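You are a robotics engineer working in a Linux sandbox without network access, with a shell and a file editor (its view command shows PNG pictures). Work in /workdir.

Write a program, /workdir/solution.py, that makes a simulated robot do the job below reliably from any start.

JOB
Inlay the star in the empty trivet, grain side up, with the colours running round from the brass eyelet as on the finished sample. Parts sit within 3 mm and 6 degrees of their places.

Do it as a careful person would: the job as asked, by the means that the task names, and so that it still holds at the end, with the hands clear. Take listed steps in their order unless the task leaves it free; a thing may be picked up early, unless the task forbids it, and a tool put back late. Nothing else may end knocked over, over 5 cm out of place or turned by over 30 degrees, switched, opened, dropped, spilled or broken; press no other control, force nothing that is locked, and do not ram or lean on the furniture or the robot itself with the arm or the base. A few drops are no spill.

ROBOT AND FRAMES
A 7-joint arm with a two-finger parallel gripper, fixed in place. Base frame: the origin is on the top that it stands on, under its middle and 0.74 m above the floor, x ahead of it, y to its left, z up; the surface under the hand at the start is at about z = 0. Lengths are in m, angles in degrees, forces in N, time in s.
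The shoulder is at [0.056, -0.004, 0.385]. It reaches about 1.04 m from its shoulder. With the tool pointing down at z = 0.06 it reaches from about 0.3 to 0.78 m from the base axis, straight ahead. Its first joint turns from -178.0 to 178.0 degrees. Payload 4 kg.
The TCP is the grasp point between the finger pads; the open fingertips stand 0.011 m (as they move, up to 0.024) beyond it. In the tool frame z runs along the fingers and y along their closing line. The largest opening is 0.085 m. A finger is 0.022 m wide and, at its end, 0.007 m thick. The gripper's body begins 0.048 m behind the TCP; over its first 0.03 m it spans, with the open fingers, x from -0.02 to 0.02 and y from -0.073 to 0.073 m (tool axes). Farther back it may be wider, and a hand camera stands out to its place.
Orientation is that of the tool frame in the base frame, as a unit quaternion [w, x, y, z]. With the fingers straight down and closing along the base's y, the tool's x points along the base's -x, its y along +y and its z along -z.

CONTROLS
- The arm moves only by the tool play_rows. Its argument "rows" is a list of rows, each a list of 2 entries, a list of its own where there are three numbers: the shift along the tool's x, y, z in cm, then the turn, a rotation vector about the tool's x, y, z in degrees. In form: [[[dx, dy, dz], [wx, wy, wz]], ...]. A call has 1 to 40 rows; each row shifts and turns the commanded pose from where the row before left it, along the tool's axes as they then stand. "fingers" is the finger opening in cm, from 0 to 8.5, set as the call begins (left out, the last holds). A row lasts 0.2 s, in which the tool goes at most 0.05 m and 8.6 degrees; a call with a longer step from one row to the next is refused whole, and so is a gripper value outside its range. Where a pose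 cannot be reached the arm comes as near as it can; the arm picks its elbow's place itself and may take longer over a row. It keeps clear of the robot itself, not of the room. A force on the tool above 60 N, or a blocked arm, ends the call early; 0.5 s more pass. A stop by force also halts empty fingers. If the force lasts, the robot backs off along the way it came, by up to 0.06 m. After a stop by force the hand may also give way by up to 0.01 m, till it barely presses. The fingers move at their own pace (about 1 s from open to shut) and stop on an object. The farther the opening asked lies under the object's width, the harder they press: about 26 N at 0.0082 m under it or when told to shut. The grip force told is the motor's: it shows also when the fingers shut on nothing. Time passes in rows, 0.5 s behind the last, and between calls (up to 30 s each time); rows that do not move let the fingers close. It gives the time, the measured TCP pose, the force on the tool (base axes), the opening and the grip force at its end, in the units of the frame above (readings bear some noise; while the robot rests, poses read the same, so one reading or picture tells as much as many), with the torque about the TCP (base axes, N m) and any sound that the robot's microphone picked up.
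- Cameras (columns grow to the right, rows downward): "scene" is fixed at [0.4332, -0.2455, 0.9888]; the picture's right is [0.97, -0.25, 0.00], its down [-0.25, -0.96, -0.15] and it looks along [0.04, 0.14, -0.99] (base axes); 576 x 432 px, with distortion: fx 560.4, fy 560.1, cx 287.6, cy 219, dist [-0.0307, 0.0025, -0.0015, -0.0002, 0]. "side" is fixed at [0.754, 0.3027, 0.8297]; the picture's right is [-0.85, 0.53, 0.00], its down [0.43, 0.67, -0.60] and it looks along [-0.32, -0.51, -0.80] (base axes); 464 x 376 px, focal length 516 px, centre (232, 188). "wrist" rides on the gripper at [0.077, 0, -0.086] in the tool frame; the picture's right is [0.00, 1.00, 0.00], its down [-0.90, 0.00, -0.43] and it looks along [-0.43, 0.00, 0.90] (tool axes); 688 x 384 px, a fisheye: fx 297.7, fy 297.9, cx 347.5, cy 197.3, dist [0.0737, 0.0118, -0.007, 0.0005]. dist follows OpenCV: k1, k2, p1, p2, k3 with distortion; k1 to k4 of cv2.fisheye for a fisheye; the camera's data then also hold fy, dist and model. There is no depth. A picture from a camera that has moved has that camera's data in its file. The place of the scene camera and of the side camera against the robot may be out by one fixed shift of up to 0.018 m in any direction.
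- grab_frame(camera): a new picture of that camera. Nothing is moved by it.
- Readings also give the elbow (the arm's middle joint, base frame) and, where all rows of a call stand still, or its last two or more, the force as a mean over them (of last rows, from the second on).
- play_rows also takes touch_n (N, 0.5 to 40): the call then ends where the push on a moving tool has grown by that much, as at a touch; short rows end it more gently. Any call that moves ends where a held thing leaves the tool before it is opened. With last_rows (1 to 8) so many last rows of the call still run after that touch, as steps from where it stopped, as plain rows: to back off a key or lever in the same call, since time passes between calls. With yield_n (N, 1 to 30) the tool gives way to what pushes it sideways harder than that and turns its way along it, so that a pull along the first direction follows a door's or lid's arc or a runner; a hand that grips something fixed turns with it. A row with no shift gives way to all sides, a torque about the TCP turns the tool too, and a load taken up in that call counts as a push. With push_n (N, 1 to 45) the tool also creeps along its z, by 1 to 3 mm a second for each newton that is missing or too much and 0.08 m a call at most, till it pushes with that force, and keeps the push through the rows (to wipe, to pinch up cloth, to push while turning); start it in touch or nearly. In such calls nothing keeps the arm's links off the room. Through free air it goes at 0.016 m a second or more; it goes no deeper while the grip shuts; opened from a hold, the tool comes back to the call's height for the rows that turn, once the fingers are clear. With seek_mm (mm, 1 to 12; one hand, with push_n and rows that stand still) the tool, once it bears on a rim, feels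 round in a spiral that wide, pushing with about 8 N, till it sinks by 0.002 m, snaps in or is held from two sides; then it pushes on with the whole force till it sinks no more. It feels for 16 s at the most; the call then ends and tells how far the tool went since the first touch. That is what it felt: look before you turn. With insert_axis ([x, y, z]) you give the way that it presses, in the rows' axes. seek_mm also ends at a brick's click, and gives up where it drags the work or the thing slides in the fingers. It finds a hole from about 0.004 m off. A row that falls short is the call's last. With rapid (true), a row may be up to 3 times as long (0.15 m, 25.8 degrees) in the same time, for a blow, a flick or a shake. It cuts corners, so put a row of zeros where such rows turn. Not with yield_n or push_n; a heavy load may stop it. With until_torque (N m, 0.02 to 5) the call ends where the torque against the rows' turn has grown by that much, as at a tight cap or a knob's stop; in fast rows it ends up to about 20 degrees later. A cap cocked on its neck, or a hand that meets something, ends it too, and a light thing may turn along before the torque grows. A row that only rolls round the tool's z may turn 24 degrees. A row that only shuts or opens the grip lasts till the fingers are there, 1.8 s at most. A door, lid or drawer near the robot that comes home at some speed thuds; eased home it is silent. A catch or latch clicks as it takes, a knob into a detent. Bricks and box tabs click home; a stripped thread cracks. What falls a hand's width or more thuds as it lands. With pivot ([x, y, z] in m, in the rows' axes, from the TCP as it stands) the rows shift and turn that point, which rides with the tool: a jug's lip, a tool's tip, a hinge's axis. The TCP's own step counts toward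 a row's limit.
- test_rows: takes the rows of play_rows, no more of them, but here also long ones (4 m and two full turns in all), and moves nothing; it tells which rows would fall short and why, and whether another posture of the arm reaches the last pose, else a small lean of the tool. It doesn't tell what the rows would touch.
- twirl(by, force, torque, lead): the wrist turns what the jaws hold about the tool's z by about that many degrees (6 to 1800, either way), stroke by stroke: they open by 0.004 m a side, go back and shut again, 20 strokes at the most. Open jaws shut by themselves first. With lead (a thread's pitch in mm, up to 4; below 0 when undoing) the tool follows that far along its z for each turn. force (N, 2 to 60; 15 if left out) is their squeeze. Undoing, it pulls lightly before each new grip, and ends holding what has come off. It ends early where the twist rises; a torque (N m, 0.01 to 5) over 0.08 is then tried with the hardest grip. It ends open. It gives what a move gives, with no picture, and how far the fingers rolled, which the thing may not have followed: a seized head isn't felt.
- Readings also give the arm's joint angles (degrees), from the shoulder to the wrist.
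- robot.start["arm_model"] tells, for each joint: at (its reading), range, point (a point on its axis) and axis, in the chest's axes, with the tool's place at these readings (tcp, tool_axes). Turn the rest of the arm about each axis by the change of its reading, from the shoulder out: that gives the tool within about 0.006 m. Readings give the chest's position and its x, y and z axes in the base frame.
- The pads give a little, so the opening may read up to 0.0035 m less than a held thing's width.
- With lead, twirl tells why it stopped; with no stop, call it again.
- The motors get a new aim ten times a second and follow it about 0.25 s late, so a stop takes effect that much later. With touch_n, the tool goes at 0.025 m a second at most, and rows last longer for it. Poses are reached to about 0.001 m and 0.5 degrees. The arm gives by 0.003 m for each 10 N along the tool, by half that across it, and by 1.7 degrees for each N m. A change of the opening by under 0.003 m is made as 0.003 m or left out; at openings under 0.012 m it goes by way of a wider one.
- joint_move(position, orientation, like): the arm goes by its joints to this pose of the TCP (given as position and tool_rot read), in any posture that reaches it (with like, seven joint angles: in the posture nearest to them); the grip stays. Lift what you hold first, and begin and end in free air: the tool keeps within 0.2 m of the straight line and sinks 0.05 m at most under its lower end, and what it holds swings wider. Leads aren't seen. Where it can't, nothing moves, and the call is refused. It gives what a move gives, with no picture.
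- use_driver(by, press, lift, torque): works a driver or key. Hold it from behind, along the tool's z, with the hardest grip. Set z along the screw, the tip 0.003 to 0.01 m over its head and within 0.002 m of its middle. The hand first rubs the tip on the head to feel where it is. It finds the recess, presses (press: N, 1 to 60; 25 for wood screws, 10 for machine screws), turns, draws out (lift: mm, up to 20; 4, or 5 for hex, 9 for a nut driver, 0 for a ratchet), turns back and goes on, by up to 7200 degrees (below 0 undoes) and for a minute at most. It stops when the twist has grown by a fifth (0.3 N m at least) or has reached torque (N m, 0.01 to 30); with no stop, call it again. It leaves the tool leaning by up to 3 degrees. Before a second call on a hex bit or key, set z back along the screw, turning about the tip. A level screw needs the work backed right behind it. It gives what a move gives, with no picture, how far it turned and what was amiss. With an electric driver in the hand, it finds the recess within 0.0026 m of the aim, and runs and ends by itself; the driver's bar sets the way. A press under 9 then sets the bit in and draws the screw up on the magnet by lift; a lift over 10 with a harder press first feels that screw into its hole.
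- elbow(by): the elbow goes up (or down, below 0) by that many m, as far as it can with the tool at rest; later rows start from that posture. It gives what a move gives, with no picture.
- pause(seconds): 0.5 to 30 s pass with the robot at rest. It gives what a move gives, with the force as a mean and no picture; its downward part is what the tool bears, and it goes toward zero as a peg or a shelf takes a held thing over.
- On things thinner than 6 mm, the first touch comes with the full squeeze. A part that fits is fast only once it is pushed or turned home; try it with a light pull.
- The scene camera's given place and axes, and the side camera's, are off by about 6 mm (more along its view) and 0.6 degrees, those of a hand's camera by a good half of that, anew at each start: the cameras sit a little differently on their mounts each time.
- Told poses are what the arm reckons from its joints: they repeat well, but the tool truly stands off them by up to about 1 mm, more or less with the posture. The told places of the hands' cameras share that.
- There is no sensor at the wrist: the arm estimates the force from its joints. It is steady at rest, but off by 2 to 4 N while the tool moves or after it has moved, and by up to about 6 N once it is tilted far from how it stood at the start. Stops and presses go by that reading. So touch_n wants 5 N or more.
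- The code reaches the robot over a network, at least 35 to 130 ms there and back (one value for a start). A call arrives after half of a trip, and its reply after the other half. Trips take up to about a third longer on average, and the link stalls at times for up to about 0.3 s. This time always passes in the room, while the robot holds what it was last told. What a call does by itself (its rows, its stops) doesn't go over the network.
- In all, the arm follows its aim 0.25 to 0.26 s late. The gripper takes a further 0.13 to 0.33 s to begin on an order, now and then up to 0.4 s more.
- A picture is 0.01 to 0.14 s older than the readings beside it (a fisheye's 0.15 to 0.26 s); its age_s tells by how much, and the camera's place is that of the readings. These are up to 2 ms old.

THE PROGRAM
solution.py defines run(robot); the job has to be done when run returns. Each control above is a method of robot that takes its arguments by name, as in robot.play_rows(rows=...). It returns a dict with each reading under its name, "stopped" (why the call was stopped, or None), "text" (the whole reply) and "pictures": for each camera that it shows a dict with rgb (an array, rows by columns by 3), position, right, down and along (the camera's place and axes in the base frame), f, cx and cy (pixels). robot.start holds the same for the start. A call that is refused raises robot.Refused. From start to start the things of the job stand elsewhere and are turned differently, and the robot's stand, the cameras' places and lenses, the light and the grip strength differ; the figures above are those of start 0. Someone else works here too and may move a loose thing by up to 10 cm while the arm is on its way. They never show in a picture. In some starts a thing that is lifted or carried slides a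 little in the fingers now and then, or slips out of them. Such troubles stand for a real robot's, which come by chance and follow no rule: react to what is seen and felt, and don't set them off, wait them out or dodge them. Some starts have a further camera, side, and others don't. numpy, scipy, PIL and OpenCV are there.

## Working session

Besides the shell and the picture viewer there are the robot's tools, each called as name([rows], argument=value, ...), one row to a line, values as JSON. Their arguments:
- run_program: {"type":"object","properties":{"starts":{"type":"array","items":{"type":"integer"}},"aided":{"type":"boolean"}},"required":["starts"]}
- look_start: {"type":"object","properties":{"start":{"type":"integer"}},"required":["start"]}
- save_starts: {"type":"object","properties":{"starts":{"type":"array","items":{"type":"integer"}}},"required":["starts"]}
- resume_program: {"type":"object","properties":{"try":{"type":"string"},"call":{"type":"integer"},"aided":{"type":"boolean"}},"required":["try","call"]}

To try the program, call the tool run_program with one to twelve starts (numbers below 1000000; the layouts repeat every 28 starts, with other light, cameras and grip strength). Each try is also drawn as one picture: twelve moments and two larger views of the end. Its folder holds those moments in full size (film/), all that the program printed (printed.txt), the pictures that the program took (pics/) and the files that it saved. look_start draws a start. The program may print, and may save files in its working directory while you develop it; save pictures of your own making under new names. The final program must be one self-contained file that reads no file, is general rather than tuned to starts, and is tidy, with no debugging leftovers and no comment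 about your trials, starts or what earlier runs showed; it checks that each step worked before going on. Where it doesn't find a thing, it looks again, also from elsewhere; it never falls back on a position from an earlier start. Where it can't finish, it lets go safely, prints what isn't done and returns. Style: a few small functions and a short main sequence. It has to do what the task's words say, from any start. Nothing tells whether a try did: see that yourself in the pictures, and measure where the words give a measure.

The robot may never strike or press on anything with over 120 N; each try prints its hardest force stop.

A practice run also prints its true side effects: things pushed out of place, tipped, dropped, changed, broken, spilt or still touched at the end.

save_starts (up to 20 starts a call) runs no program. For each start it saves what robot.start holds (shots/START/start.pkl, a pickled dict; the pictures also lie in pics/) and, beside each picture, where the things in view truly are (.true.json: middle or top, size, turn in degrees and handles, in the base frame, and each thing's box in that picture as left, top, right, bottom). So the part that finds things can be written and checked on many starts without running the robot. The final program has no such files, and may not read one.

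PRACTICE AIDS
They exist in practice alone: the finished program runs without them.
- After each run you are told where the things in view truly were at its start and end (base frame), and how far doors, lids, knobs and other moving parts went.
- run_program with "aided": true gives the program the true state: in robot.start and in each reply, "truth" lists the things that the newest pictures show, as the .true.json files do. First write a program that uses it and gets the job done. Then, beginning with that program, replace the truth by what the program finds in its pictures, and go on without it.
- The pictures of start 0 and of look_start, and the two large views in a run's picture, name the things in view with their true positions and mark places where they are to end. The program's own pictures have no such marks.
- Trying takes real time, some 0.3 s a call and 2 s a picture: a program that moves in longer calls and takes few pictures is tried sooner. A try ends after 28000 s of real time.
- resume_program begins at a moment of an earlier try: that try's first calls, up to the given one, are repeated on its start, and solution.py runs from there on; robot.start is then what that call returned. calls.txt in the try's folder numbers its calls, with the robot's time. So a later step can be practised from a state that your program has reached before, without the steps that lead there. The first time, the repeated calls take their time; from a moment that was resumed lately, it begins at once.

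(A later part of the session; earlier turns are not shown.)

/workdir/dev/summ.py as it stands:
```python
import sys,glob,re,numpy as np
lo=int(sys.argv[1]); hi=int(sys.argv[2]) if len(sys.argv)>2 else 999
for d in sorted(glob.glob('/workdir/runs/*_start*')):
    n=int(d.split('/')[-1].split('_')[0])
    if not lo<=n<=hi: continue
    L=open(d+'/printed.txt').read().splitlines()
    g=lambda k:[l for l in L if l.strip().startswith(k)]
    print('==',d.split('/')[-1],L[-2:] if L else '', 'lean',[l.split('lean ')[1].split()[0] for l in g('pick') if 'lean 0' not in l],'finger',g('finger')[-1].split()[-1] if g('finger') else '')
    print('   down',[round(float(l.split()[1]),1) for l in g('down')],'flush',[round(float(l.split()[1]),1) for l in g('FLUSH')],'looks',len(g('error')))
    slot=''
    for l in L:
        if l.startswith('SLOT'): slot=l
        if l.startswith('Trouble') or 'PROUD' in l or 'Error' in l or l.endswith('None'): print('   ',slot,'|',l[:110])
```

run_program(starts=[1,2,6,9,17,23])

```text
start 1: the program ran to its end; ended at 994 s after 385 calls; force stops 0; side effects: none; picture: runs/012_start1/film.png
truly, at the start (base frame, m): leather diamond middle [0.613, -0.257, 0.016], turned 25.0 degrees; leather diamond middle [0.627, 0.083, 0.016], turned 113.0 degrees; leather diamond middle [0.741, -0.116, 0.016], turned 25.0 degrees; leather diamond middle [0.745, 0.06, 0.016], turned 113.0 degrees; leather diamond middle [0.674, 0.13, 0.016], turned 113.0 degrees; leather diamond middle [0.677, -0.186, 0.016], turned 25.0 degrees; leather diamond middle [0.699, 0.013, 0.016], turned 113.0 degrees; leather diamond middle [0.549, -0.327, 0.016], turned 25.0 degrees; leather trivet middle [0.541, -0.074, 0.013], turned 45.0 degrees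; long inlay rest middle [0.645, -0.221, 0.007], turned 48.0 degrees; short inlay rest middle [0.686, 0.071, 0.007], turned 45.0 degrees; finished sample middle [0.396, 0.188, 0.005], turned 45.0 degrees; cap nut middle [0.23, -0.199, 0.01], turned -45.0 degrees; leather washer middle [0.185, -0.153, 0.004], turned -135.0 degrees
truly, at the end (base frame, m): leather diamond middle [0.558, -0.117, 0.015], turned 112.0 degrees; leather diamond middle [0.628, 0.083, 0.016], turned 113.0 degrees; leather diamond middle [0.742, -0.117, 0.016], turned 25.0 degrees; leather diamond middle [0.498, -0.057, 0.015], turned 158.0 degrees; leather diamond middle [0.674, 0.13, 0.016], turned 113.0 degrees; leather diamond middle [0.523, -0.117, 0.015], turned -113.0 degrees; leather diamond middle [0.499, -0.092, 0.015], turned -158.0 degrees; leather diamond middle [0.577, -0.133, 0.021], turned 131.0 degrees; leather trivet middle [0.541, -0.075, 0.013], turned 45.0 degrees; long inlay rest middle [0.646, -0.222, 0.007], turned 48.0 degrees; short inlay rest middle [0.686, 0.071, 0.007], turned 46.0 degrees; cap nut middle [0.23, -0.199, 0.01], turned -45.0 degrees; finished sample middle [0.396, 0.188, 0.005], turned 45.0 degrees
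9.0, 9.0]
  LAID green [0.7755, -0.0922, -0.0121]
   fit cream [523.93, -115.64, 17.99, 247.09, 0.0, 0.0] [9.0, 9.0, 9.0, 9.0]
  LAID cream [0.2858, 0.0214, -0.471]
   blue [0.577, -0.1343, 0.018] 132.0 2.87
   green [0.743, -0.1143, 0.018] 24.0 1.6
   red [0.551, -0.1063, 0.018] 96.0 0.7872
   red [0.673, 0.1297, 0.018] 114.0 1.63
   cream [0.629, 0.0837, 0.018] 114.0 0.8917
   red [0.135, -0.2963, 0.018] 156.0 0.2795
SLOT 3 try 13 t 880.0
pick red [0.551, -0.1063, 0.018] yaw 298.5 lean 0 skew 22.5
   fit red [551.59, -111.04, 18.9, 105.11, 0.31, -24.5] [1.0, 7.0, 1.0, 3.0]
Trouble: the red diamond is not where it was seen
   star [541.17, -74.67, 17.87, 135.06] [28.0, 28.0, 22.0, 21.0]
   fit blue [499.3, -57.32, 17.87, 157.81, 0.0, 0.0] [9.0, 9.0, 9.0, 9.0]
  LAID blue [0.9048, -0.0507, 0.2474]
   fit green [499.48, -91.9, 17.87, 202.55, 0.0, 0.0] [9.0, 9.0, 9.0, 9.0]
  LAID green [0.6883, -0.0806, -0.0128]
   fit cream [524.14, -116.06, 17.87, 246.95, 0.0, 0.0] [9.0, 9.0, 9.0, 9.0]
  LAID cream [0.3397, 0.0571, -0.6122]
   blue [0.5792, -0.1347, 0.018] 132.0 2.91
   green [0.7432, -0.1147, 0.018] 24.0 1.61
   red [0.5512, -0.1067, 0.018] 96.0 0.7731
   red [0.6732, 0.1293, 0.018] 114.0 1.65
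   cream [0.6292, 0.0833, 0.018] 114.0 0.8777
   red [0.1352, -0.2967, 0.018] 156.0 0.2727
SLOT 3 try 14 t 922.2
pick red [0.5512, -0.1067, 0.018] yaw 253.5 lean 0 skew -22.5
   fit red [544.53, -124.74, -20.61, 99.13, 0.41, -0.55] [1.0, 1.0, 1.0, 2.0]
Trouble: the red diamond is not where it was seen
   star [541.1, -74.54, 18.01, 135.05] [26.0, 28.0, 23.0, 21.0]
   fit blue [499.5, -57.27, 18.01, 157.84, 0.0, 0.0] [9.0, 9.0, 9.0, 9.0]
  LAID blue [0.6243, -0.0798, 0.2854]
   fit green [499.4, -91.73, 18.01, 202.49, 0.0, 0.0] [9.0, 9.0, 9.0, 9.0]
  LAID green [0.6804, -0.1181, -0.0608]
   fit cream [524.01, -115.9, 18.01, 247.05, 0.0, 0.0] [9.0, 9.0, 9.0, 9.0]
  LAID cream [0.3234, -0.0052, -0.5071]
   blue [0.5791, -0.1345, 0.018] 132.0 2.87
   green [0.7411, -0.1165, 0.018] 24.0 1.62
   red [0.5511, -0.1065, 0.018] 96.0 0.7879
   red [0.6731, 0.1295, 0.018] 114.0 1.65
   cream [0.6291, 0.0835, 0.018] 114.0 0.8968
   red [0.1351, -0.2965, 0.018] 156.0 0.278
SLOT 3 try 15 t 962.5
pick red [0.5511, -0.1065, 0.018] yaw 298.5 lean 0 skew 22.5
   fit red [553.46, -113.17, 18.21, 105.18, 0.38, -23.97] [1.0, 8.0, 1.0, 3.0]
Trouble: the red diamond is not where it was seen
Not done: no diamond is inlaid in these places, counted from the eyelet: [3, 4, 5, 6, 7]
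time 993.5

start 2: the program ran to its end; ended at 519 s after 286 calls; force stops 0; side effects: none; picture: runs/012_start2/film.png
truly, at the start (base frame, m): leather diamond middle [0.609, 0.203, 0.016], turned 66.0 degrees; leather diamond middle [0.383, 0.41, 0.016], turned 149.0 degrees; leather diamond middle [0.615, 0.393, 0.016], turned 66.0 degrees; leather diamond middle [0.491, 0.461, 0.016], turned 149.0 degrees; leather diamond middle [0.392, 0.475, 0.016], turned 149.0 degrees; leather diamond middle [0.612, 0.298, 0.016], turned 66.0 degrees; leather diamond middle [0.482, 0.396, 0.016], turned 149.0 degrees; leather diamond middle [0.606, 0.108, 0.016], turned 66.0 degrees; leather trivet middle [0.435, 0.23, 0.013], turned 90.0 degrees; long inlay rest middle [0.611, 0.25, 0.007], turned 88.0 degrees; cap nut middle [0.303, -0.078, 0.01], turned 0.0 degrees; leaflet middle [0.469, -0.26, 0.133], turned -90.0 degrees; leather washer middle [0.303, -0.142, 0.004], turned -90.0 degrees; leather washer middle [0.239, -0.078, 0.004], turned -90.0 degrees; leather washer middle [0.303, -0.206, 0.004], turned -90.0 degrees
truly, at the end (base frame, m): leather diamond middle [0.478, 0.213, 0.015], turned 157.0 degrees; leather diamond middle [0.418, 0.273, 0.015], turned 112.0 degrees; leather diamond middle [0.453, 0.272, 0.015], turned 67.0 degrees; leather diamond middle [0.478, 0.248, 0.015], turned 22.0 degrees; leather diamond middle [0.394, 0.248, 0.015], turned 158.0 degrees; leather diamond middle [0.453, 0.188, 0.015], turned -67.0 degrees; leather diamond middle [0.419, 0.189, 0.015], turned 68.0 degrees; leather diamond middle [0.395, 0.214, 0.015], turned 24.0 degrees; leather trivet middle [0.436, 0.23, 0.013], turned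 90.0 degrees; short inlay rest middle [0.437, 0.436, 0.007], turned 82.0 degrees; long inlay rest middle [0.612, 0.251, 0.007], turned 88.0 degrees; finished sample middle [0.147, 0.347, 0.005], turned 98.0 degrees; cap nut middle [0.303, -0.078, 0.01], turned 0.0 degrees
26.15, 135.2, 0.0, 0.38] [7.0, 9.0, 8.0, 9.0]
  inhand [0.0755, -0.3195, -0.0002] [-0.1563, 0.0, 0.3812]
   star [436.73, 230.98, 17.56, 180.13] [15.0, 27.0, 14.0, 0.0]
  error [-0.8727, 0.1947, 0.413] -0.0741 -0.3812
   fit red [396.02, 247.32, 26.05, 135.49, 0.0, 0.13] [7.0, 9.0, 9.0, 8.0]
  inhand [0.2352, -0.2324, -0.0006] [0.2065, 0.0, 0.1262]
   star [436.8, 231.04, 17.57, 180.13] [15.0, 27.0, 14.0, 1.0]
  error [0.4376, 0.328, 0.5237] -0.358 -0.1262
  down 1.28 [1.3, -2.8, 4.2]
   star [437.18, 230.92, 17.72, 180.03] [20.0, 28.0, 14.0, 13.0]
   fit blue [395.83, 214.2, 17.72, 204.13, 0.0, 0.0] [7.0, 9.0, 9.0, 9.0]
  LAID blue [0.18, -0.41, 1.6]
   fit green [419.73, 189.4, 17.72, 248.01, 0.0, 0.0] [9.0, 9.0, 9.0, 9.0]
  LAID green [0.6146, -0.2585, 0.4845]
   fit cream [454.44, 188.9, 17.72, 292.53, 0.0, 0.0] [9.0, 9.0, 0.0, 9.0]
  LAID cream [0.9995, -0.1593, 0.0029]
   fit red [478.38, 213.79, 17.72, 337.39, 0.0, 0.0] [9.0, 8.0, 9.0, 9.0]
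  LAID red [0.1889, -0.0792, -0.1388]
   fit blue [479.05, 247.98, 17.72, 383.21, 0.0, 0.0] [9.0, 8.0, 7.0, 9.0]
  LAID blue [0.7866, -0.287, 0.6775]
   fit green [454.05, 272.52, 17.72, 427.35, 0.0, 0.0] [9.0, 9.0, 9.0, 9.0]
  LAID green [0.4657, 0.3165, -0.1819]
   fit cream [419.7, 272.75, 17.72, 472.21, 0.0, 0.0] [0.0, 9.0, 8.0, 9.0]
  LAID cream [0.9212, 0.1218, -0.3234]
   fit red [396.35, 247.76, 17.72, 518.16, 0.0, 0.0] [9.0, 9.0, 9.0, 9.0]
  LAID red [-0.2483, 0.0427, 0.6326]
   err [1.15, 0.74, 0.15] j [2.2, -5.1, -76.4]
  FLUSH 0.4411
   star [436.9, 231.37, 17.65, 180.07] [24.0, 28.0, 14.0, 10.0]
   fit blue [395.86, 214.72, 17.65, 204.27, 0.0, 0.0] [7.0, 8.0, 9.0, 3.0]
  LAID blue [-0.14, -0.38, 1.7]
   fit green [419.6, 189.69, 17.65, 247.82, 0.0, 0.0] [9.0, 9.0, 9.0, 9.0]
  LAID green [0.6979, -0.0903, 0.2504]
   fit cream [454.34, 189.35, 17.65, 292.34, 0.0, 0.0] [9.0, 9.0, 0.0, 9.0]
  LAID cream [1.07, -0.02, -0.23]
   fit red [478.43, 214.12, 17.65, 337.64, 0.0, 0.0] [9.0, 0.0, 9.0, 9.0]
  LAID red [0.5522, -0.0966, 0.0721]
   fit blue [478.65, 248.48, 17.65, 383.22, 0.0, 0.0] [9.0, 6.0, 8.0, 9.0]
  LAID blue [0.7036, -0.227, 0.6474]
   fit green [453.91, 273.21, 17.65, 427.18, 0.0, 0.0] [9.0, 9.0, 9.0, 9.0]
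  LAID green [0.7426, 0.2387, -0.3925]
   fit cream [419.7, 273.14, 17.65, 471.87, 0.0, 0.0] [0.0, 9.0, 9.0, 9.0]
  LAID cream [0.7473, -0.1557, -0.698]
   fit red [395.4, 248.5, 17.65, 517.9, 0.0, 0.0] [9.0, 9.0, 9.0, 9.0]
  LAID red [0.4659, -0.0058, 0.3332]
The star is inlaid.
time 518.9

start 6: the program ran to its end; ended at 543 s after 281 calls; force stops 0; side effects: none; picture: runs/012_start6/film.png
truly, at the start (base frame, m): leather diamond middle [0.485, -0.379, 0.016], turned 15.0 degrees; leather diamond middle [0.528, -0.014, 0.016], turned 110.0 degrees; leather diamond middle [0.636, -0.263, 0.016], turned 15.0 degrees; leather diamond middle [0.644, -0.043, 0.016], turned 110.0 degrees; leather diamond middle [0.576, 0.031, 0.016], turned 110.0 degrees; leather diamond middle [0.56, -0.321, 0.016], turned 15.0 degrees; leather diamond middle [0.595, -0.088, 0.016], turned 110.0 degrees; leather diamond middle [0.41, -0.438, 0.016], turned 15.0 degrees; leaflet middle [0.112, -0.551, 0.133], turned -135.0 degrees; cap nut middle [0.124, -0.305, 0.01], turned -45.0 degrees; leather washer middle [0.079, -0.35, 0.004], turned -135.0 degrees; leather washer middle [0.079, -0.259, 0.004], turned -135.0 degrees; leather washer middle [0.033, -0.395, 0.004], turned -135.0 degrees; leather washer middle [0.033, -0.305, 0.004], turned -135.0 degrees; leather washer middle [-0.012, -0.35, 0.004], turned -135.0 degrees; leather washer middle [-0.012, -0.441, 0.004], turned -135.0 degrees
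truly, at the end (base frame, m): leather diamond middle [0.453, -0.222, 0.015], turned 113.0 degrees; leather diamond middle [0.453, -0.138, 0.015], turned 68.0 degrees; leather diamond middle [0.477, -0.163, 0.015], turned 22.0 degrees; leather diamond middle [0.394, -0.163, 0.015], turned 157.0 degrees; leather diamond middle [0.418, -0.138, 0.015], turned 112.0 degrees; leather diamond middle [0.419, -0.221, 0.015], turned -113.0 degrees; leather diamond middle [0.394, -0.197, 0.015], turned 23.0 degrees; leather diamond middle [0.478, -0.198, 0.015], turned 158.0 degrees; leather trivet middle [0.436, -0.18, 0.013], turned 45.0 degrees; long inlay rest middle [0.523, -0.351, 0.007], turned 38.0 degrees; short inlay rest middle [0.586, -0.029, 0.007], turned 43.0 degrees; finished sample middle [0.286, 0.034, 0.005], turned 34.0 degrees; cap nut middle [0.124, -0.305, 0.01], turned -45.0 degrees; leather washer middle [0.079, -0.259, 0.004], turned -135.0 degrees

   fit red [417.94, -139.97, 44.86, 134.54, 0.0, -0.32] [9.0, 7.0, 9.0, 4.0]
  inhand [-0.0548, 0.5164, -0.0001] [-0.3227, 0.0, -0.317]
   star [434.59, -181.41, 18.12, 134.88] [28.0, 16.0, 12.0, 13.0]
  error [0.04, -1.11, -17.73] 0.3392 0.317
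   fit red [417.8, -141.6, 26.56, 134.91, 0.0, -0.98] [9.0, 7.0, 9.0, 7.0]
  inhand [0.2189, 0.7081, 0.0005] [-0.2907, 0.0, -0.9839]
   star [434.47, -181.38, 18.1, 134.88] [27.0, 9.0, 10.0, 10.0]
  error [0.0647, 0.5539, 0.5414] -0.0313 0.9839
  down -0.0414 [0.1, -0.6, 2.3]
   star [434.39, -181.36, 17.77, 134.87] [28.0, 28.0, 14.0, 14.0]
   fit blue [392.96, -163.97, 17.77, 157.75, 0.0, 0.0] [9.0, 9.0, 9.0, 9.0]
  LAID blue [0.5062, -0.1067, 0.3751]
   fit green [392.59, -198.55, 17.77, 202.57, 0.0, 0.0] [9.0, 9.0, 9.0, 9.0]
  LAID green [0.7784, -0.0115, 0.2015]
   fit cream [417.41, -221.77, 17.77, 247.36, 0.0, 0.0] [9.0, 5.0, 9.0, 9.0]
  LAID cream [-0.5821, -0.1286, -0.0087]
   fit red [451.29, -222.62, 17.77, 292.14, 0.0, 0.0] [9.0, 9.0, 9.0, 9.0]
  LAID red [0.1691, -0.0776, -0.2278]
   fit blue [475.7, -198.94, 17.77, 338.4, 0.0, 0.0] [8.0, 4.0, 8.0, 7.0]
  LAID blue [0.47, -0.34, 1.03]
   fit green [476.0, -164.49, 17.77, 382.41, 0.0, 0.0] [9.0, 9.0, 9.0, 9.0]
  LAID green [0.4725, -0.2354, 0.0405]
   fit cream [451.88, -139.27, 17.77, 427.04, 0.0, 0.0] [9.0, 9.0, 1.0, 9.0]
  LAID cream [1.15, 0.05, -0.33]
   fit red [417.77, -140.89, 17.77, 471.55, 0.0, 0.0] [9.0, 9.0, 9.0, 9.0]
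  LAID red [-0.6761, -0.0307, -0.8169]
  FLUSH 0.4883
   star [434.37, -181.17, 17.8, 134.88] [28.0, 28.0, 14.0, 13.0]
   fit blue [392.89, -163.65, 17.8, 157.94, 0.0, 0.0] [9.0, 9.0, 9.0, 9.0]
  LAID blue [0.6006, -0.2234, 0.5586]
   fit green [392.5, -198.31, 17.8, 202.61, 0.0, 0.0] [9.0, 9.0, 9.0, 9.0]
  LAID green [0.822, -0.1005, 0.2267]
   fit cream [417.32, -221.55, 17.8, 247.47, 0.0, 0.0] [5.0, 8.0, 9.0, 9.0]
  LAID cream [-0.5943, -0.206, 0.0884]
   fit red [451.14, -222.3, 17.8, 292.22, 0.0, 0.0] [9.0, 9.0, 9.0, 9.0]
  LAID red [-0.0057, -0.1609, -0.1646]
   fit blue [475.85, -198.94, 17.8, 338.49, 0.0, 0.0] [7.0, 9.0, 9.0, 9.0]
  LAID blue [0.7, -0.45, 1.11]
   fit green [476.02, -164.22, 17.8, 382.39, 0.0, 0.0] [9.0, 9.0, 9.0, 9.0]
  LAID green [0.5473, -0.1904, 0.0088]
   fit cream [451.82, -139.16, 17.8, 426.9, 0.0, 0.0] [9.0, 9.0, 1.0, 9.0]
  LAID cream [1.06, 0.05, -0.49]
   fit red [417.39, -140.15, 17.8, 471.65, 0.0, 0.0] [8.0, 9.0, 9.0, 9.0]
  LAID red [-0.0238, 0.0811, -0.7336]
The star is inlaid.
time 543.0

start 9: the program ran to its end; ended at 1154 s after 448 calls; force stops 0; side effects: none; picture: runs/012_start9/film.png
truly, at the start (base frame, m): leather diamond middle [0.656, -0.207, 0.016], turned 16.0 degrees; leather diamond middle [0.634, 0.078, 0.016], turned 114.0 degrees; leather diamond middle [0.804, -0.089, 0.016], turned 16.0 degrees; leather diamond middle [0.752, 0.058, 0.016], turned 114.0 degrees; leather diamond middle [0.679, 0.126, 0.016], turned 114.0 degrees; leather diamond middle [0.73, -0.148, 0.016], turned 16.0 degrees; leather diamond middle [0.707, 0.01, 0.016], turned 114.0 degrees; leather diamond middle [0.581, -0.267, 0.016], turned 16.0 degrees; short inlay rest middle [0.693, 0.068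, 0.007], turned 47.0 degrees; leather trivet middle [0.541, -0.074, 0.013], turned 45.0 degrees; finished sample middle [0.43, 0.165, 0.005], turned 50.0 degrees; long inlay rest middle [0.693, -0.178, 0.007], turned 39.0 degrees
truly, at the end (base frame, m): leather diamond middle [0.656, -0.208, 0.016], turned 16.0 degrees; leather diamond middle [0.634, 0.078, 0.016], turned 114.0 degrees; leather diamond middle [0.804, -0.089, 0.016], turned 16.0 degrees; leather diamond middle [0.752, 0.058, 0.016], turned 114.0 degrees; leather diamond middle [0.679, 0.126, 0.016], turned 114.0 degrees; leather diamond middle [0.73, -0.148, 0.016], turned 16.0 degrees; leather diamond middle [0.707, 0.01, 0.016], turned 114.0 degrees; leather diamond middle [0.52, -0.092, 0.015], turned -6.0 degrees; leather trivet middle [0.541, -0.074, 0.013], turned 45.0 degrees; long inlay rest middle [0.693, -0.178, 0.007], turned 39.0 degrees; short inlay rest middle [0.693, 0.068, 0.007], turned 47.0 degrees; finished sample middle [0.43, 0.165, 0.005], turned 50.0 degrees; cap nut middle [0.23, -0.199, 0.01], turned -45.0 degrees; leather washer middle [0.185, -0.153, 0.004], turned -135.0 degrees
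 there
   star [541.86, -73.48, 18.1, 134.98] [24.0, 26.0, 28.0, 28.0]
   blue [0.5219, -0.0915, 0.018] 174.0 1.61
   red [0.6559, -0.2055, 0.018] 18.0 1.68
   green [0.7079, 0.0085, 0.018] 114.0 1.51
   green [0.8019, -0.0895, 0.018] 12.0 1.18
   blue [0.7559, 0.0405, 0.018] 138.0 0.5111
   cream [0.7259, -0.1495, 0.018] 12.0 0.6111
   red [0.6799, 0.1265, 0.018] 114.0 1.51
   cream [0.6359, 0.0785, 0.018] 114.0 0.8466
   blue [0.7439, 0.0705, 0.018] 114.0 0.3759
   red [0.1359, -0.2735, 0.018] 24.0 0.5275
SLOT 0 try 17 t 1008.2
pick blue [0.5219, -0.0915, 0.018] yaw 151.5 lean 0 skew -22.5
   fit blue [521.88, -92.5, 19.52, 173.48, 0.39, 0.02] [9.0, 9.0, 9.0, 8.0]
   fit blue [521.49, -92.55, 18.08, 173.72, -1.14, -1.73] [9.0, 9.0, 9.0, 8.0]
Trouble: the fingers met something beside the diamond
   star [541.98, -73.26, 18.37, 134.95] [27.0, 28.0, 28.0, 28.0]
   blue [0.522, -0.0913, 0.018] 174.0 1.61
   red [0.656, -0.2053, 0.018] 18.0 1.67
   red [0.68, 0.1247, 0.018] 114.0 1.52
   green [0.708, 0.0087, 0.018] 114.0 1.51
   green [0.804, -0.0893, 0.018] 18.0 1.19
   cream [0.636, 0.0787, 0.018] 114.0 0.8723
   cream [0.732, -0.1473, 0.018] 18.0 0.6156
   blue [0.762, 0.0447, 0.018] 96.0 0.7465
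   red [0.136, -0.2793, 0.018] 90.0 0.2959
SLOT 0 try 18 t 1062.7
pick blue [0.522, -0.0913, 0.018] yaw 196.5 lean 0 skew 22.5
   fit blue [521.36, -92.63, 18.25, 173.55, 2.02, -0.83] [9.0, 9.0, 9.0, 8.0]
   fit blue [521.35, -92.82, 18.06, 173.89, -2.18, -0.87] [0.0, 9.0, 9.0, 1.0]
Trouble: the blue diamond is no longer there
   star [542.03, -73.45, 18.11, 134.95] [24.0, 26.0, 28.0, 28.0]
   err [0.9686, 0.7451, -0.8951] j [-20.0, 12.7, 79.1]
   blue [0.522, -0.0914, 0.018] 174.0 1.63
   red [0.656, -0.2054, 0.018] 18.0 1.68
   green [0.708, 0.0086, 0.018] 114.0 1.53
   green [0.802, -0.0894, 0.018] 12.0 1.18
   cream [0.726, -0.1494, 0.018] 12.0 0.6169
   blue [0.756, 0.0406, 0.018] 138.0 0.5297
   red [0.68, 0.1266, 0.018] 114.0 1.5
   cream [0.636, 0.0806, 0.018] 114.0 0.8545
   blue [0.744, 0.0706, 0.018] 114.0 0.3723
   red [0.136, -0.2734, 0.018] 24.0 0.5174
SLOT 0 try 19 t 1113.2
pick blue [0.522, -0.0914, 0.018] yaw 151.5 lean 0 skew -22.5
   fit blue [521.84, -92.65, 19.38, 173.75, 0.6, -0.26] [9.0, 9.0, 9.0, 8.0]
   fit blue [521.99, -92.45, 18.19, 173.98, -0.88, -1.78] [9.0, 9.0, 9.0, 9.0]
Trouble: the fingers met something beside the diamond
Not done: no diamond is inlaid in these places, counted from the eyelet: [0, 1, 2, 3, 4, 5, 6, 7]
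time 1154.3

start 17: the program ran to its end; ended at 519 s after 281 calls; force stops 0; side effects: none; picture: runs/012_start17/film.png
truly, at the start (base frame, m): leather diamond middle [0.615, 0.338, 0.016], turned 63.0 degrees; leather diamond middle [0.386, 0.501, 0.016], turned 159.0 degrees; leather diamond middle [0.629, 0.528, 0.016], turned 63.0 degrees; leather diamond middle [0.484, 0.57, 0.016], turned 159.0 degrees; leather diamond middle [0.384, 0.567, 0.016], turned 159.0 degrees; leather diamond middle [0.622, 0.433, 0.016], turned 63.0 degrees; leather diamond middle [0.486, 0.504, 0.016], turned 159.0 degrees; leather diamond middle [0.608, 0.244, 0.016], turned 63.0 degrees; leather trivet middle [0.435, 0.33, 0.013], turned 90.0 degrees; finished sample middle [0.167, 0.473, 0.005], turned 99.0 degrees; cap nut middle [0.303, 0.022, 0.01], turned 0.0 degrees; leather washer middle [0.239, 0.022, 0.004], turned -90.0 degrees; short inlay rest middle [0.435, 0.535, 0.007], turned 92.0 degrees
truly, at the end (base frame, m): leather diamond middle [0.478, 0.313, 0.015], turned 158.0 degrees; leather diamond middle [0.453, 0.288, 0.015], turned -67.0 degrees; leather diamond middle [0.453, 0.372, 0.015], turned -112.0 degrees; leather diamond middle [0.478, 0.348, 0.015], turned 23.0 degrees; leather diamond middle [0.393, 0.348, 0.015], turned 158.0 degrees; leather diamond middle [0.418, 0.372, 0.015], turned 113.0 degrees; leather diamond middle [0.418, 0.288, 0.015], turned -112.0 degrees; leather diamond middle [0.394, 0.313, 0.015], turned 22.0 degrees; leather trivet middle [0.436, 0.33, 0.013], turned 90.0 degrees; short inlay rest middle [0.436, 0.536, 0.007], turned 92.0 degrees; long inlay rest middle [0.62, 0.387,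 0.007], turned 86.0 degrees; finished sample middle [0.167, 0.473, 0.005], turned 99.0 degrees; cap nut middle [0.303, 0.022, 0.01], turned 0.0 degrees
   fit red [396.15, 347.0, 43.84, 134.51, 0.0, 0.38] [6.0, 9.0, 9.0, 4.0]
  inhand [-0.4121, 0.2476, 0.0015] [-0.2917, 0.0, 0.3776]
   star [436.93, 329.82, 17.85, 179.74] [17.0, 28.0, 14.0, 11.0]
  error [0.55, -0.31, -17.0] 0.2356 -0.3776
   fit red [397.02, 347.23, 27.14, 134.67, 0.0, -0.03] [9.0, 9.0, 9.0, 6.0]
  inhand [-0.1051, -0.1129, 0.0004] [-0.364, 0.0, -0.0344]
   star [436.97, 330.1, 17.51, 179.75] [16.0, 27.0, 14.0, 5.0]
  error [-0.284, -0.264, -0.6331] 0.0775 0.0344
  down 0.5331 [0.0, -0.1, 1.6]
   star [437.2, 330.27, 18.26, 179.8] [28.0, 28.0, 15.0, 16.0]
   fit blue [395.53, 313.05, 18.26, 201.99, 0.0, 0.0] [9.0, 9.0, 4.0, 9.0]
  LAID blue [0.6642, 0.1239, -0.3082]
   fit green [419.76, 288.64, 18.26, 247.18, 0.0, 0.0] [9.0, 8.0, 9.0, 9.0]
  LAID green [0.7094, -0.0205, -0.1152]
   fit cream [454.2, 288.36, 18.26, 292.35, 0.0, 0.0] [9.0, 9.0, 9.0, 9.0]
  LAID cream [0.805, -0.169, 0.0517]
   fit red [478.17, 312.85, 18.26, 337.15, 0.0, 0.0] [9.0, 9.0, 9.0, 9.0]
  LAID red [0.095, -0.2611, -0.1465]
   fit blue [477.78, 346.1, 18.26, 382.31, 0.0, 0.0] [0.0, 9.0, 9.0, 9.0]
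  LAID blue [-0.8674, -0.7478, 0.0072]
   fit green [454.41, 371.56, 18.26, 426.98, 0.0, 0.0] [9.0, 9.0, 9.0, 9.0]
  LAID green [0.3087, 0.0579, -0.3206]
   fit cream [419.93, 372.21, 18.26, 472.53, 0.0, 0.0] [9.0, 9.0, 8.0, 9.0]
  LAID cream [0.9318, 0.0616, 0.2324]
   fit red [397.01, 346.93, 18.26, 517.23, 0.0, 0.0] [9.0, 9.0, 9.0, 9.0]
  LAID red [-0.9205, 0.1432, -0.0644]
  FLUSH -0.2977
   star [436.97, 330.55, 18.01, 179.78] [28.0, 28.0, 15.0, 17.0]
   fit blue [395.46, 313.65, 18.01, 202.58, 0.0, 0.0] [9.0, 6.0, 6.0, 9.0]
  LAID blue [0.3931, -0.1027, 0.3019]
   fit green [419.56, 289.15, 18.01, 247.41, 0.0, 0.0] [9.0, 7.0, 9.0, 9.0]
  LAID green [0.4805, -0.069, 0.1299]
   fit cream [454.02, 288.6, 18.01, 292.39, 0.0, 0.0] [9.0, 8.0, 9.0, 9.0]
  LAID cream [0.8582, -0.1263, 0.11]
   fit red [477.92, 313.21, 18.01, 337.13, 0.0, 0.0] [9.0, 9.0, 9.0, 9.0]
  LAID red [0.0465, -0.174, -0.1476]
   fit blue [478.46, 347.13, 18.01, 383.26, 0.0, 0.0] [8.0, 9.0, 6.0, 8.0]
  LAID blue [0.2556, -0.3843, 0.9793]
   fit green [454.22, 371.83, 18.01, 427.21, 0.0, 0.0] [9.0, 9.0, 9.0, 9.0]
  LAID green [0.3176, 0.0313, -0.0687]
   fit cream [419.65, 372.45, 18.01, 472.44, 0.0, 0.0] [9.0, 9.0, 7.0, 9.0]
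  LAID cream [0.9168, 0.143, 0.159]
   fit red [395.21, 347.82, 18.01, 516.93, 0.0, 0.0] [9.0, 8.0, 9.0, 9.0]
  LAID red [0.7691, 0.1924, -0.3484]
The star is inlaid.
time 518.8

start 23: the program ran to its end; ended at 654 s after 344 calls; force stops 0; side effects: none; picture: runs/012_start23/film.png
truly, at the start (base frame, m): leather diamond middle [0.519, -0.355, 0.016], turned 27.0 degrees; leather diamond middle [0.572, 0.006, 0.016], turned 117.0 degrees; leather diamond middle [0.643, -0.211, 0.016], turned 27.0 degrees; leather diamond middle [0.691, -0.009, 0.016], turned 117.0 degrees; leather diamond middle [0.615, 0.056, 0.016], turned 117.0 degrees; leather diamond middle [0.581, -0.283, 0.016], turned 27.0 degrees; leather diamond middle [0.648, -0.059, 0.016], turned 117.0 degrees; leather diamond middle [0.457, -0.427, 0.016], turned 27.0 degrees; leaflet middle [0.148, -0.515, 0.133], turned -135.0 degrees; cap nut middle [0.159, -0.269, 0.01], turned -45.0 degrees; leather washer middle [0.114, -0.315, 0.004], turned -135.0 degrees; leather washer middle [0.069, -0.36, 0.004], turned -135.0 degrees; long inlay rest middle [0.55, -0.319, 0.007], turned 49.0 degrees; leather washer middle [0.114, -0.224, 0.004], turned -135.0 degrees; leather washer middle [0.069, -0.269, 0.004], turned -135.0 degrees; leather washer middle [0.023, -0.405, 0.004], turned -135.0 degrees
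truly, at the end (base frame, m): leather diamond middle [0.487, -0.187, 0.015], turned 112.0 degrees; leather diamond middle [0.488, -0.103, 0.015], turned 67.0 degrees; leather diamond middle [0.428, -0.163, 0.015], turned -158.0 degrees; leather diamond middle [0.429, -0.128, 0.015], turned 158.0 degrees; leather diamond middle [0.453, -0.103, 0.015], turned 113.0 degrees; leather diamond middle [0.452, -0.188, 0.015], turned 67.0 degrees; leather diamond middle [0.512, -0.128, 0.015], turned 22.0 degrees; leather diamond middle [0.511, -0.163, 0.015], turned 157.0 degrees; leather trivet middle [0.47, -0.145, 0.013], turned 45.0 degrees; short inlay rest middle [0.632, -0.002, 0.007], turned 50.0 degrees; long inlay rest middle [0.551, -0.32, 0.007], turned 49.0 degrees; finished sample middle [0.352, 0.126, 0.005], turned 18.0 degrees; cap nut middle [0.159, -0.269, 0.01], turned -45.0 degrees
 -0.0882 -0.8239
   fit red [455.07, -106.12, 26.85, 89.39, 0.0, -0.3] [9.0, 9.0, 9.0, 9.0]
  inhand [-0.2018, -0.165, -0.0003] [-0.0967, 0.0, -0.302]
   star [470.49, -146.12, 17.97, 134.56] [16.0, 27.0, 13.0, 7.0]
  error [-0.9613, 0.429, 0.1174] 0.1662 0.302
   fit red [453.78, -106.17, 26.75, 89.52, 0.0, -0.54] [9.0, 9.0, 8.0, 9.0]
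  inhand [0.2436, -0.1824, 0.0003] [-0.1337, 0.0, -0.5401]
   star [470.35, -146.22, 17.73, 134.57] [15.0, 27.0, 13.0, 4.0]
  error [0.1848, 0.3727, -0.0164] 0.0453 0.5401
  down 1.52 [-1.3, -1.2, 3.2]
   star [470.44, -146.1, 17.94, 134.53] [25.0, 28.0, 14.0, 13.0]
   fit blue [430.25, -128.34, 17.94, 157.4, 0.0, 0.0] [0.0, 9.0, 9.0, 9.0]
  LAID blue [-0.4885, -0.6682, 0.3718]
   fit green [428.14, -163.32, 17.94, 201.86, 0.0, 0.0] [9.0, 9.0, 9.0, 9.0]
  LAID green [1.24, 0.1, -0.16]
   fit cream [452.62, -188.57, 17.94, 246.51, 0.0, 0.0] [9.0, 9.0, 0.0, 9.0]
  LAID cream [1.63, 0.17, -0.52]
   fit red [487.15, -187.57, 17.94, 292.15, 0.0, 0.0] [9.0, 8.0, 9.0, 9.0]
  LAID red [0.2875, -0.0589, 0.1221]
   fit blue [511.64, -164.02, 17.94, 338.07, 0.0, 0.0] [9.0, 9.0, 9.0, 9.0]
  LAID blue [0.51, -0.42, 1.05]
   fit green [512.09, -129.32, 17.94, 382.19, 0.0, 0.0] [9.0, 9.0, 9.0, 9.0]
  LAID green [0.483, -0.0627, 0.1572]
   fit cream [488.12, -105.1, 17.94, 426.23, 0.0, 0.0] [0.0, 9.0, 9.0, 9.0]
  LAID cream [0.2312, -0.2766, -0.8]
   fit red [453.75, -104.74, 17.94, 472.46, 0.0, 0.0] [9.0, 9.0, 9.0, 9.0]
  LAID red [0.1846, -0.0424, 0.4319]
  FLUSH 0.5298
   star [470.56, -146.07, 18.3, 134.53] [23.0, 28.0, 14.0, 14.0]
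   fit blue [428.94, -128.44, 18.3, 156.98, 0.0, 0.0] [9.0, 9.0, 0.0, 9.0]
  LAID blue [0.7768, 0.0081, -0.0422]
   fit green [428.32, -163.21, 18.3, 201.94, 0.0, 0.0] [9.0, 9.0, 9.0, 9.0]
  LAID green [1.16, 0.05, -0.08]
   fit cream [452.65, -188.32, 18.3, 246.56, 0.0, 0.0] [9.0, 9.0, 0.0, 9.0]
  LAID cream [1.46, 0.0, -0.47]
   fit red [487.11, -187.36, 18.3, 292.07, 0.0, 0.0] [9.0, 9.0, 9.0, 9.0]
  LAID red [0.0616, -0.1419, 0.0407]
   fit blue [511.8, -163.92, 18.3, 337.69, 0.0, 0.0] [9.0, 9.0, 5.0, 9.0]
  LAID blue [0.5125, -0.3369, 0.6609]
   fit green [511.97, -129.16, 18.3, 382.12, 0.0, 0.0] [9.0, 9.0, 9.0, 9.0]
  LAID green [0.3057, 0.1444, 0.0916]
   fit cream [487.99, -104.86, 18.3, 426.34, 0.0, 0.0] [0.0, 9.0, 9.0, 9.0]
  LAID cream [0.3274, 0.0372, -0.6914]
   fit red [453.5, -104.44, 18.3, 472.31, 0.0, 0.0] [9.0, 6.0, 9.0, 9.0]
  LAID red [0.5718, 0.1993, 0.2853]
The star is inlaid.
time 654.5
```

```bash
cd /workdir/dev && python3 summ.py 12
```

```text
== 012_start1 ['Not done: no diamond is inlaid in these places, counted from the eyelet: [3, 4, 5, 6, 7]', 'time 993.5'] lean [] finger 0.0229
   down [0.1, 0.3, 0.0, 1.0] flush [0.3, -0.1, 0.0, -0.0] looks 8
    SLOT 4 try 0 t 301.7 | Trouble: stopped in row 14: the held thing left the tool; the commanded pose is now the measured one
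    SLOT 3 try 1 t 350.0 | Trouble: the red diamond is not where it was seen
    SLOT 3 try 2 t 403.4 | Trouble: the red diamond is not where it was seen
    SLOT 3 try 3 t 440.4 | Trouble: the red diamond is not where it was seen
    SLOT 3 try 4 t 494.6 | Trouble: the red diamond is not where it was seen
    SLOT 3 try 5 t 533.1 | Trouble: the fingers missed the diamond
    SLOT 3 try 6 t 594.5 | Trouble: the red diamond is not where it was seen
    SLOT 3 try 7 t 633.1 | Trouble: the red diamond is not where it was seen
    SLOT 3 try 8 t 674.6 | Trouble: the red diamond is not where it was seen
    SLOT 3 try 9 t 714.8 | Trouble: the red diamond is not where it was seen
    SLOT 3 try 10 t 757.1 | Trouble: the red diamond is not where it was seen
    SLOT 3 try 11 t 797.3 | Trouble: the red diamond is not where it was seen
    SLOT 3 try 12 t 839.5 | Trouble: the red diamond is not where it was seen
    SLOT 3 try 13 t 880.0 | Trouble: the red diamond is not where it was seen
    SLOT 3 try 14 t 922.2 | Trouble: the red diamond is not where it was seen
    SLOT 3 try 15 t 962.5 | Trouble: the red diamond is not where it was seen
== 012_start17 ['The star is inlaid.', 'time 518.8'] lean ['14'] finger 0.0228
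   down [0.1, 0.3, 0.3, 0.5, 0.1, 0.1, 0.6, 0.5] flush [0.3, 0.1, -0.1, 0.0, 0.0, 0.3, -0.1, -0.3] looks 17
== 012_start2 ['The star is inlaid.', 'time 518.9'] lean [] finger 0.0229
   down [-0.0, 0.3, 0.5, 0.7, 0.5, 0.7, 0.4, 1.3] flush [0.1, 0.4, -0.0, 0.1, 0.3, 0.3, 0.6, 0.4] looks 22
== 012_start23 ['The star is inlaid.', 'time 654.5'] lean [] finger 0.0227
   down [-0.2, 0.1, 1.4, 0.3, 0.2, 0.7, 2.2, 1.5] flush [0.4, 0.4, 0.1, -0.1, 0.4, 0.6, 0.0, 0.7, 0.5, 0.5] looks 21
    SLOT 2 try 1 t 263.9 | Trouble: the fingers met something beside the diamond
    SLOT 2 try 2 t 438.4 | Trouble: the fingers met something beside the diamond
== 012_start6 ['The star is inlaid.', 'time 543.0'] lean [] finger 0.0224
   down [0.2, 0.8, 0.3, 0.3, 0.3, 0.4, 1.1, -0.0] flush [0.5, 0.3, 0.2, 0.2, 0.6, 0.4, 0.4, 0.5] looks 18
== 012_start9 ['Not done: no diamond is inlaid in these places, counted from the eyelet: [0, 1, 2, 3, 4, 5, 6, 7]', 'time 1154.3'] lean [] finger 0.0229
   down [] flush [] looks 0
    SLOT 0 try 0 t 83.5 | Trouble: stopped in row 7: the held thing left the tool; the commanded pose is now the measured one
    SLOT 0 try 1 t 149.1 | Trouble: the fingers missed the diamond
    SLOT 0 try 2 t 207.2 | Trouble: the blue diamond is no longer there
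    SLOT 0 try 3 t 259.9 | Trouble: the fingers met something beside the diamond
    SLOT 0 try 4 t 315.5 | Trouble: the blue diamond is no longer there
    SLOT 0 try 5 t 367.8 | Trouble: the fingers met something beside the diamond
    SLOT 0 try 6 t 424.5 | Trouble: the blue diamond is no longer there
    SLOT 0 try 7 t 478.5 | Trouble: the fingers met something beside the diamond
    SLOT 0 try 8 t 535.2 | Trouble: the blue diamond is no longer there
    SLOT 0 try 9 t 587.8 | Trouble: the fingers met something beside the diamond
    SLOT 0 try 10 t 641.3 | Trouble: the blue diamond is no longer there
    SLOT 0 try 11 t 692.3 | Trouble: the fingers met something beside the diamond
    SLOT 0 try 12 t 745.8 | Trouble: the blue diamond is no longer there
    SLOT 0 try 13 t 797.2 | Trouble: the fingers met something beside the diamond
    SLOT 0 try 14 t 851.2 | Trouble: the blue diamond is no longer there
    SLOT 0 try 15 t 902.6 | Trouble: the fingers met something beside the diamond
    SLOT 0 try 16 t 957.1 | Trouble: the blue diamond is no longer there
    SLOT 0 try 17 t 1008.2 | Trouble: the fingers met something beside the diamond
    SLOT 0 try 18 t 1062.7 | Trouble: the blue diamond is no longer there
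    SLOT 0 try 19 t 1113.2 | Trouble: the fingers met something beside the diamond
```

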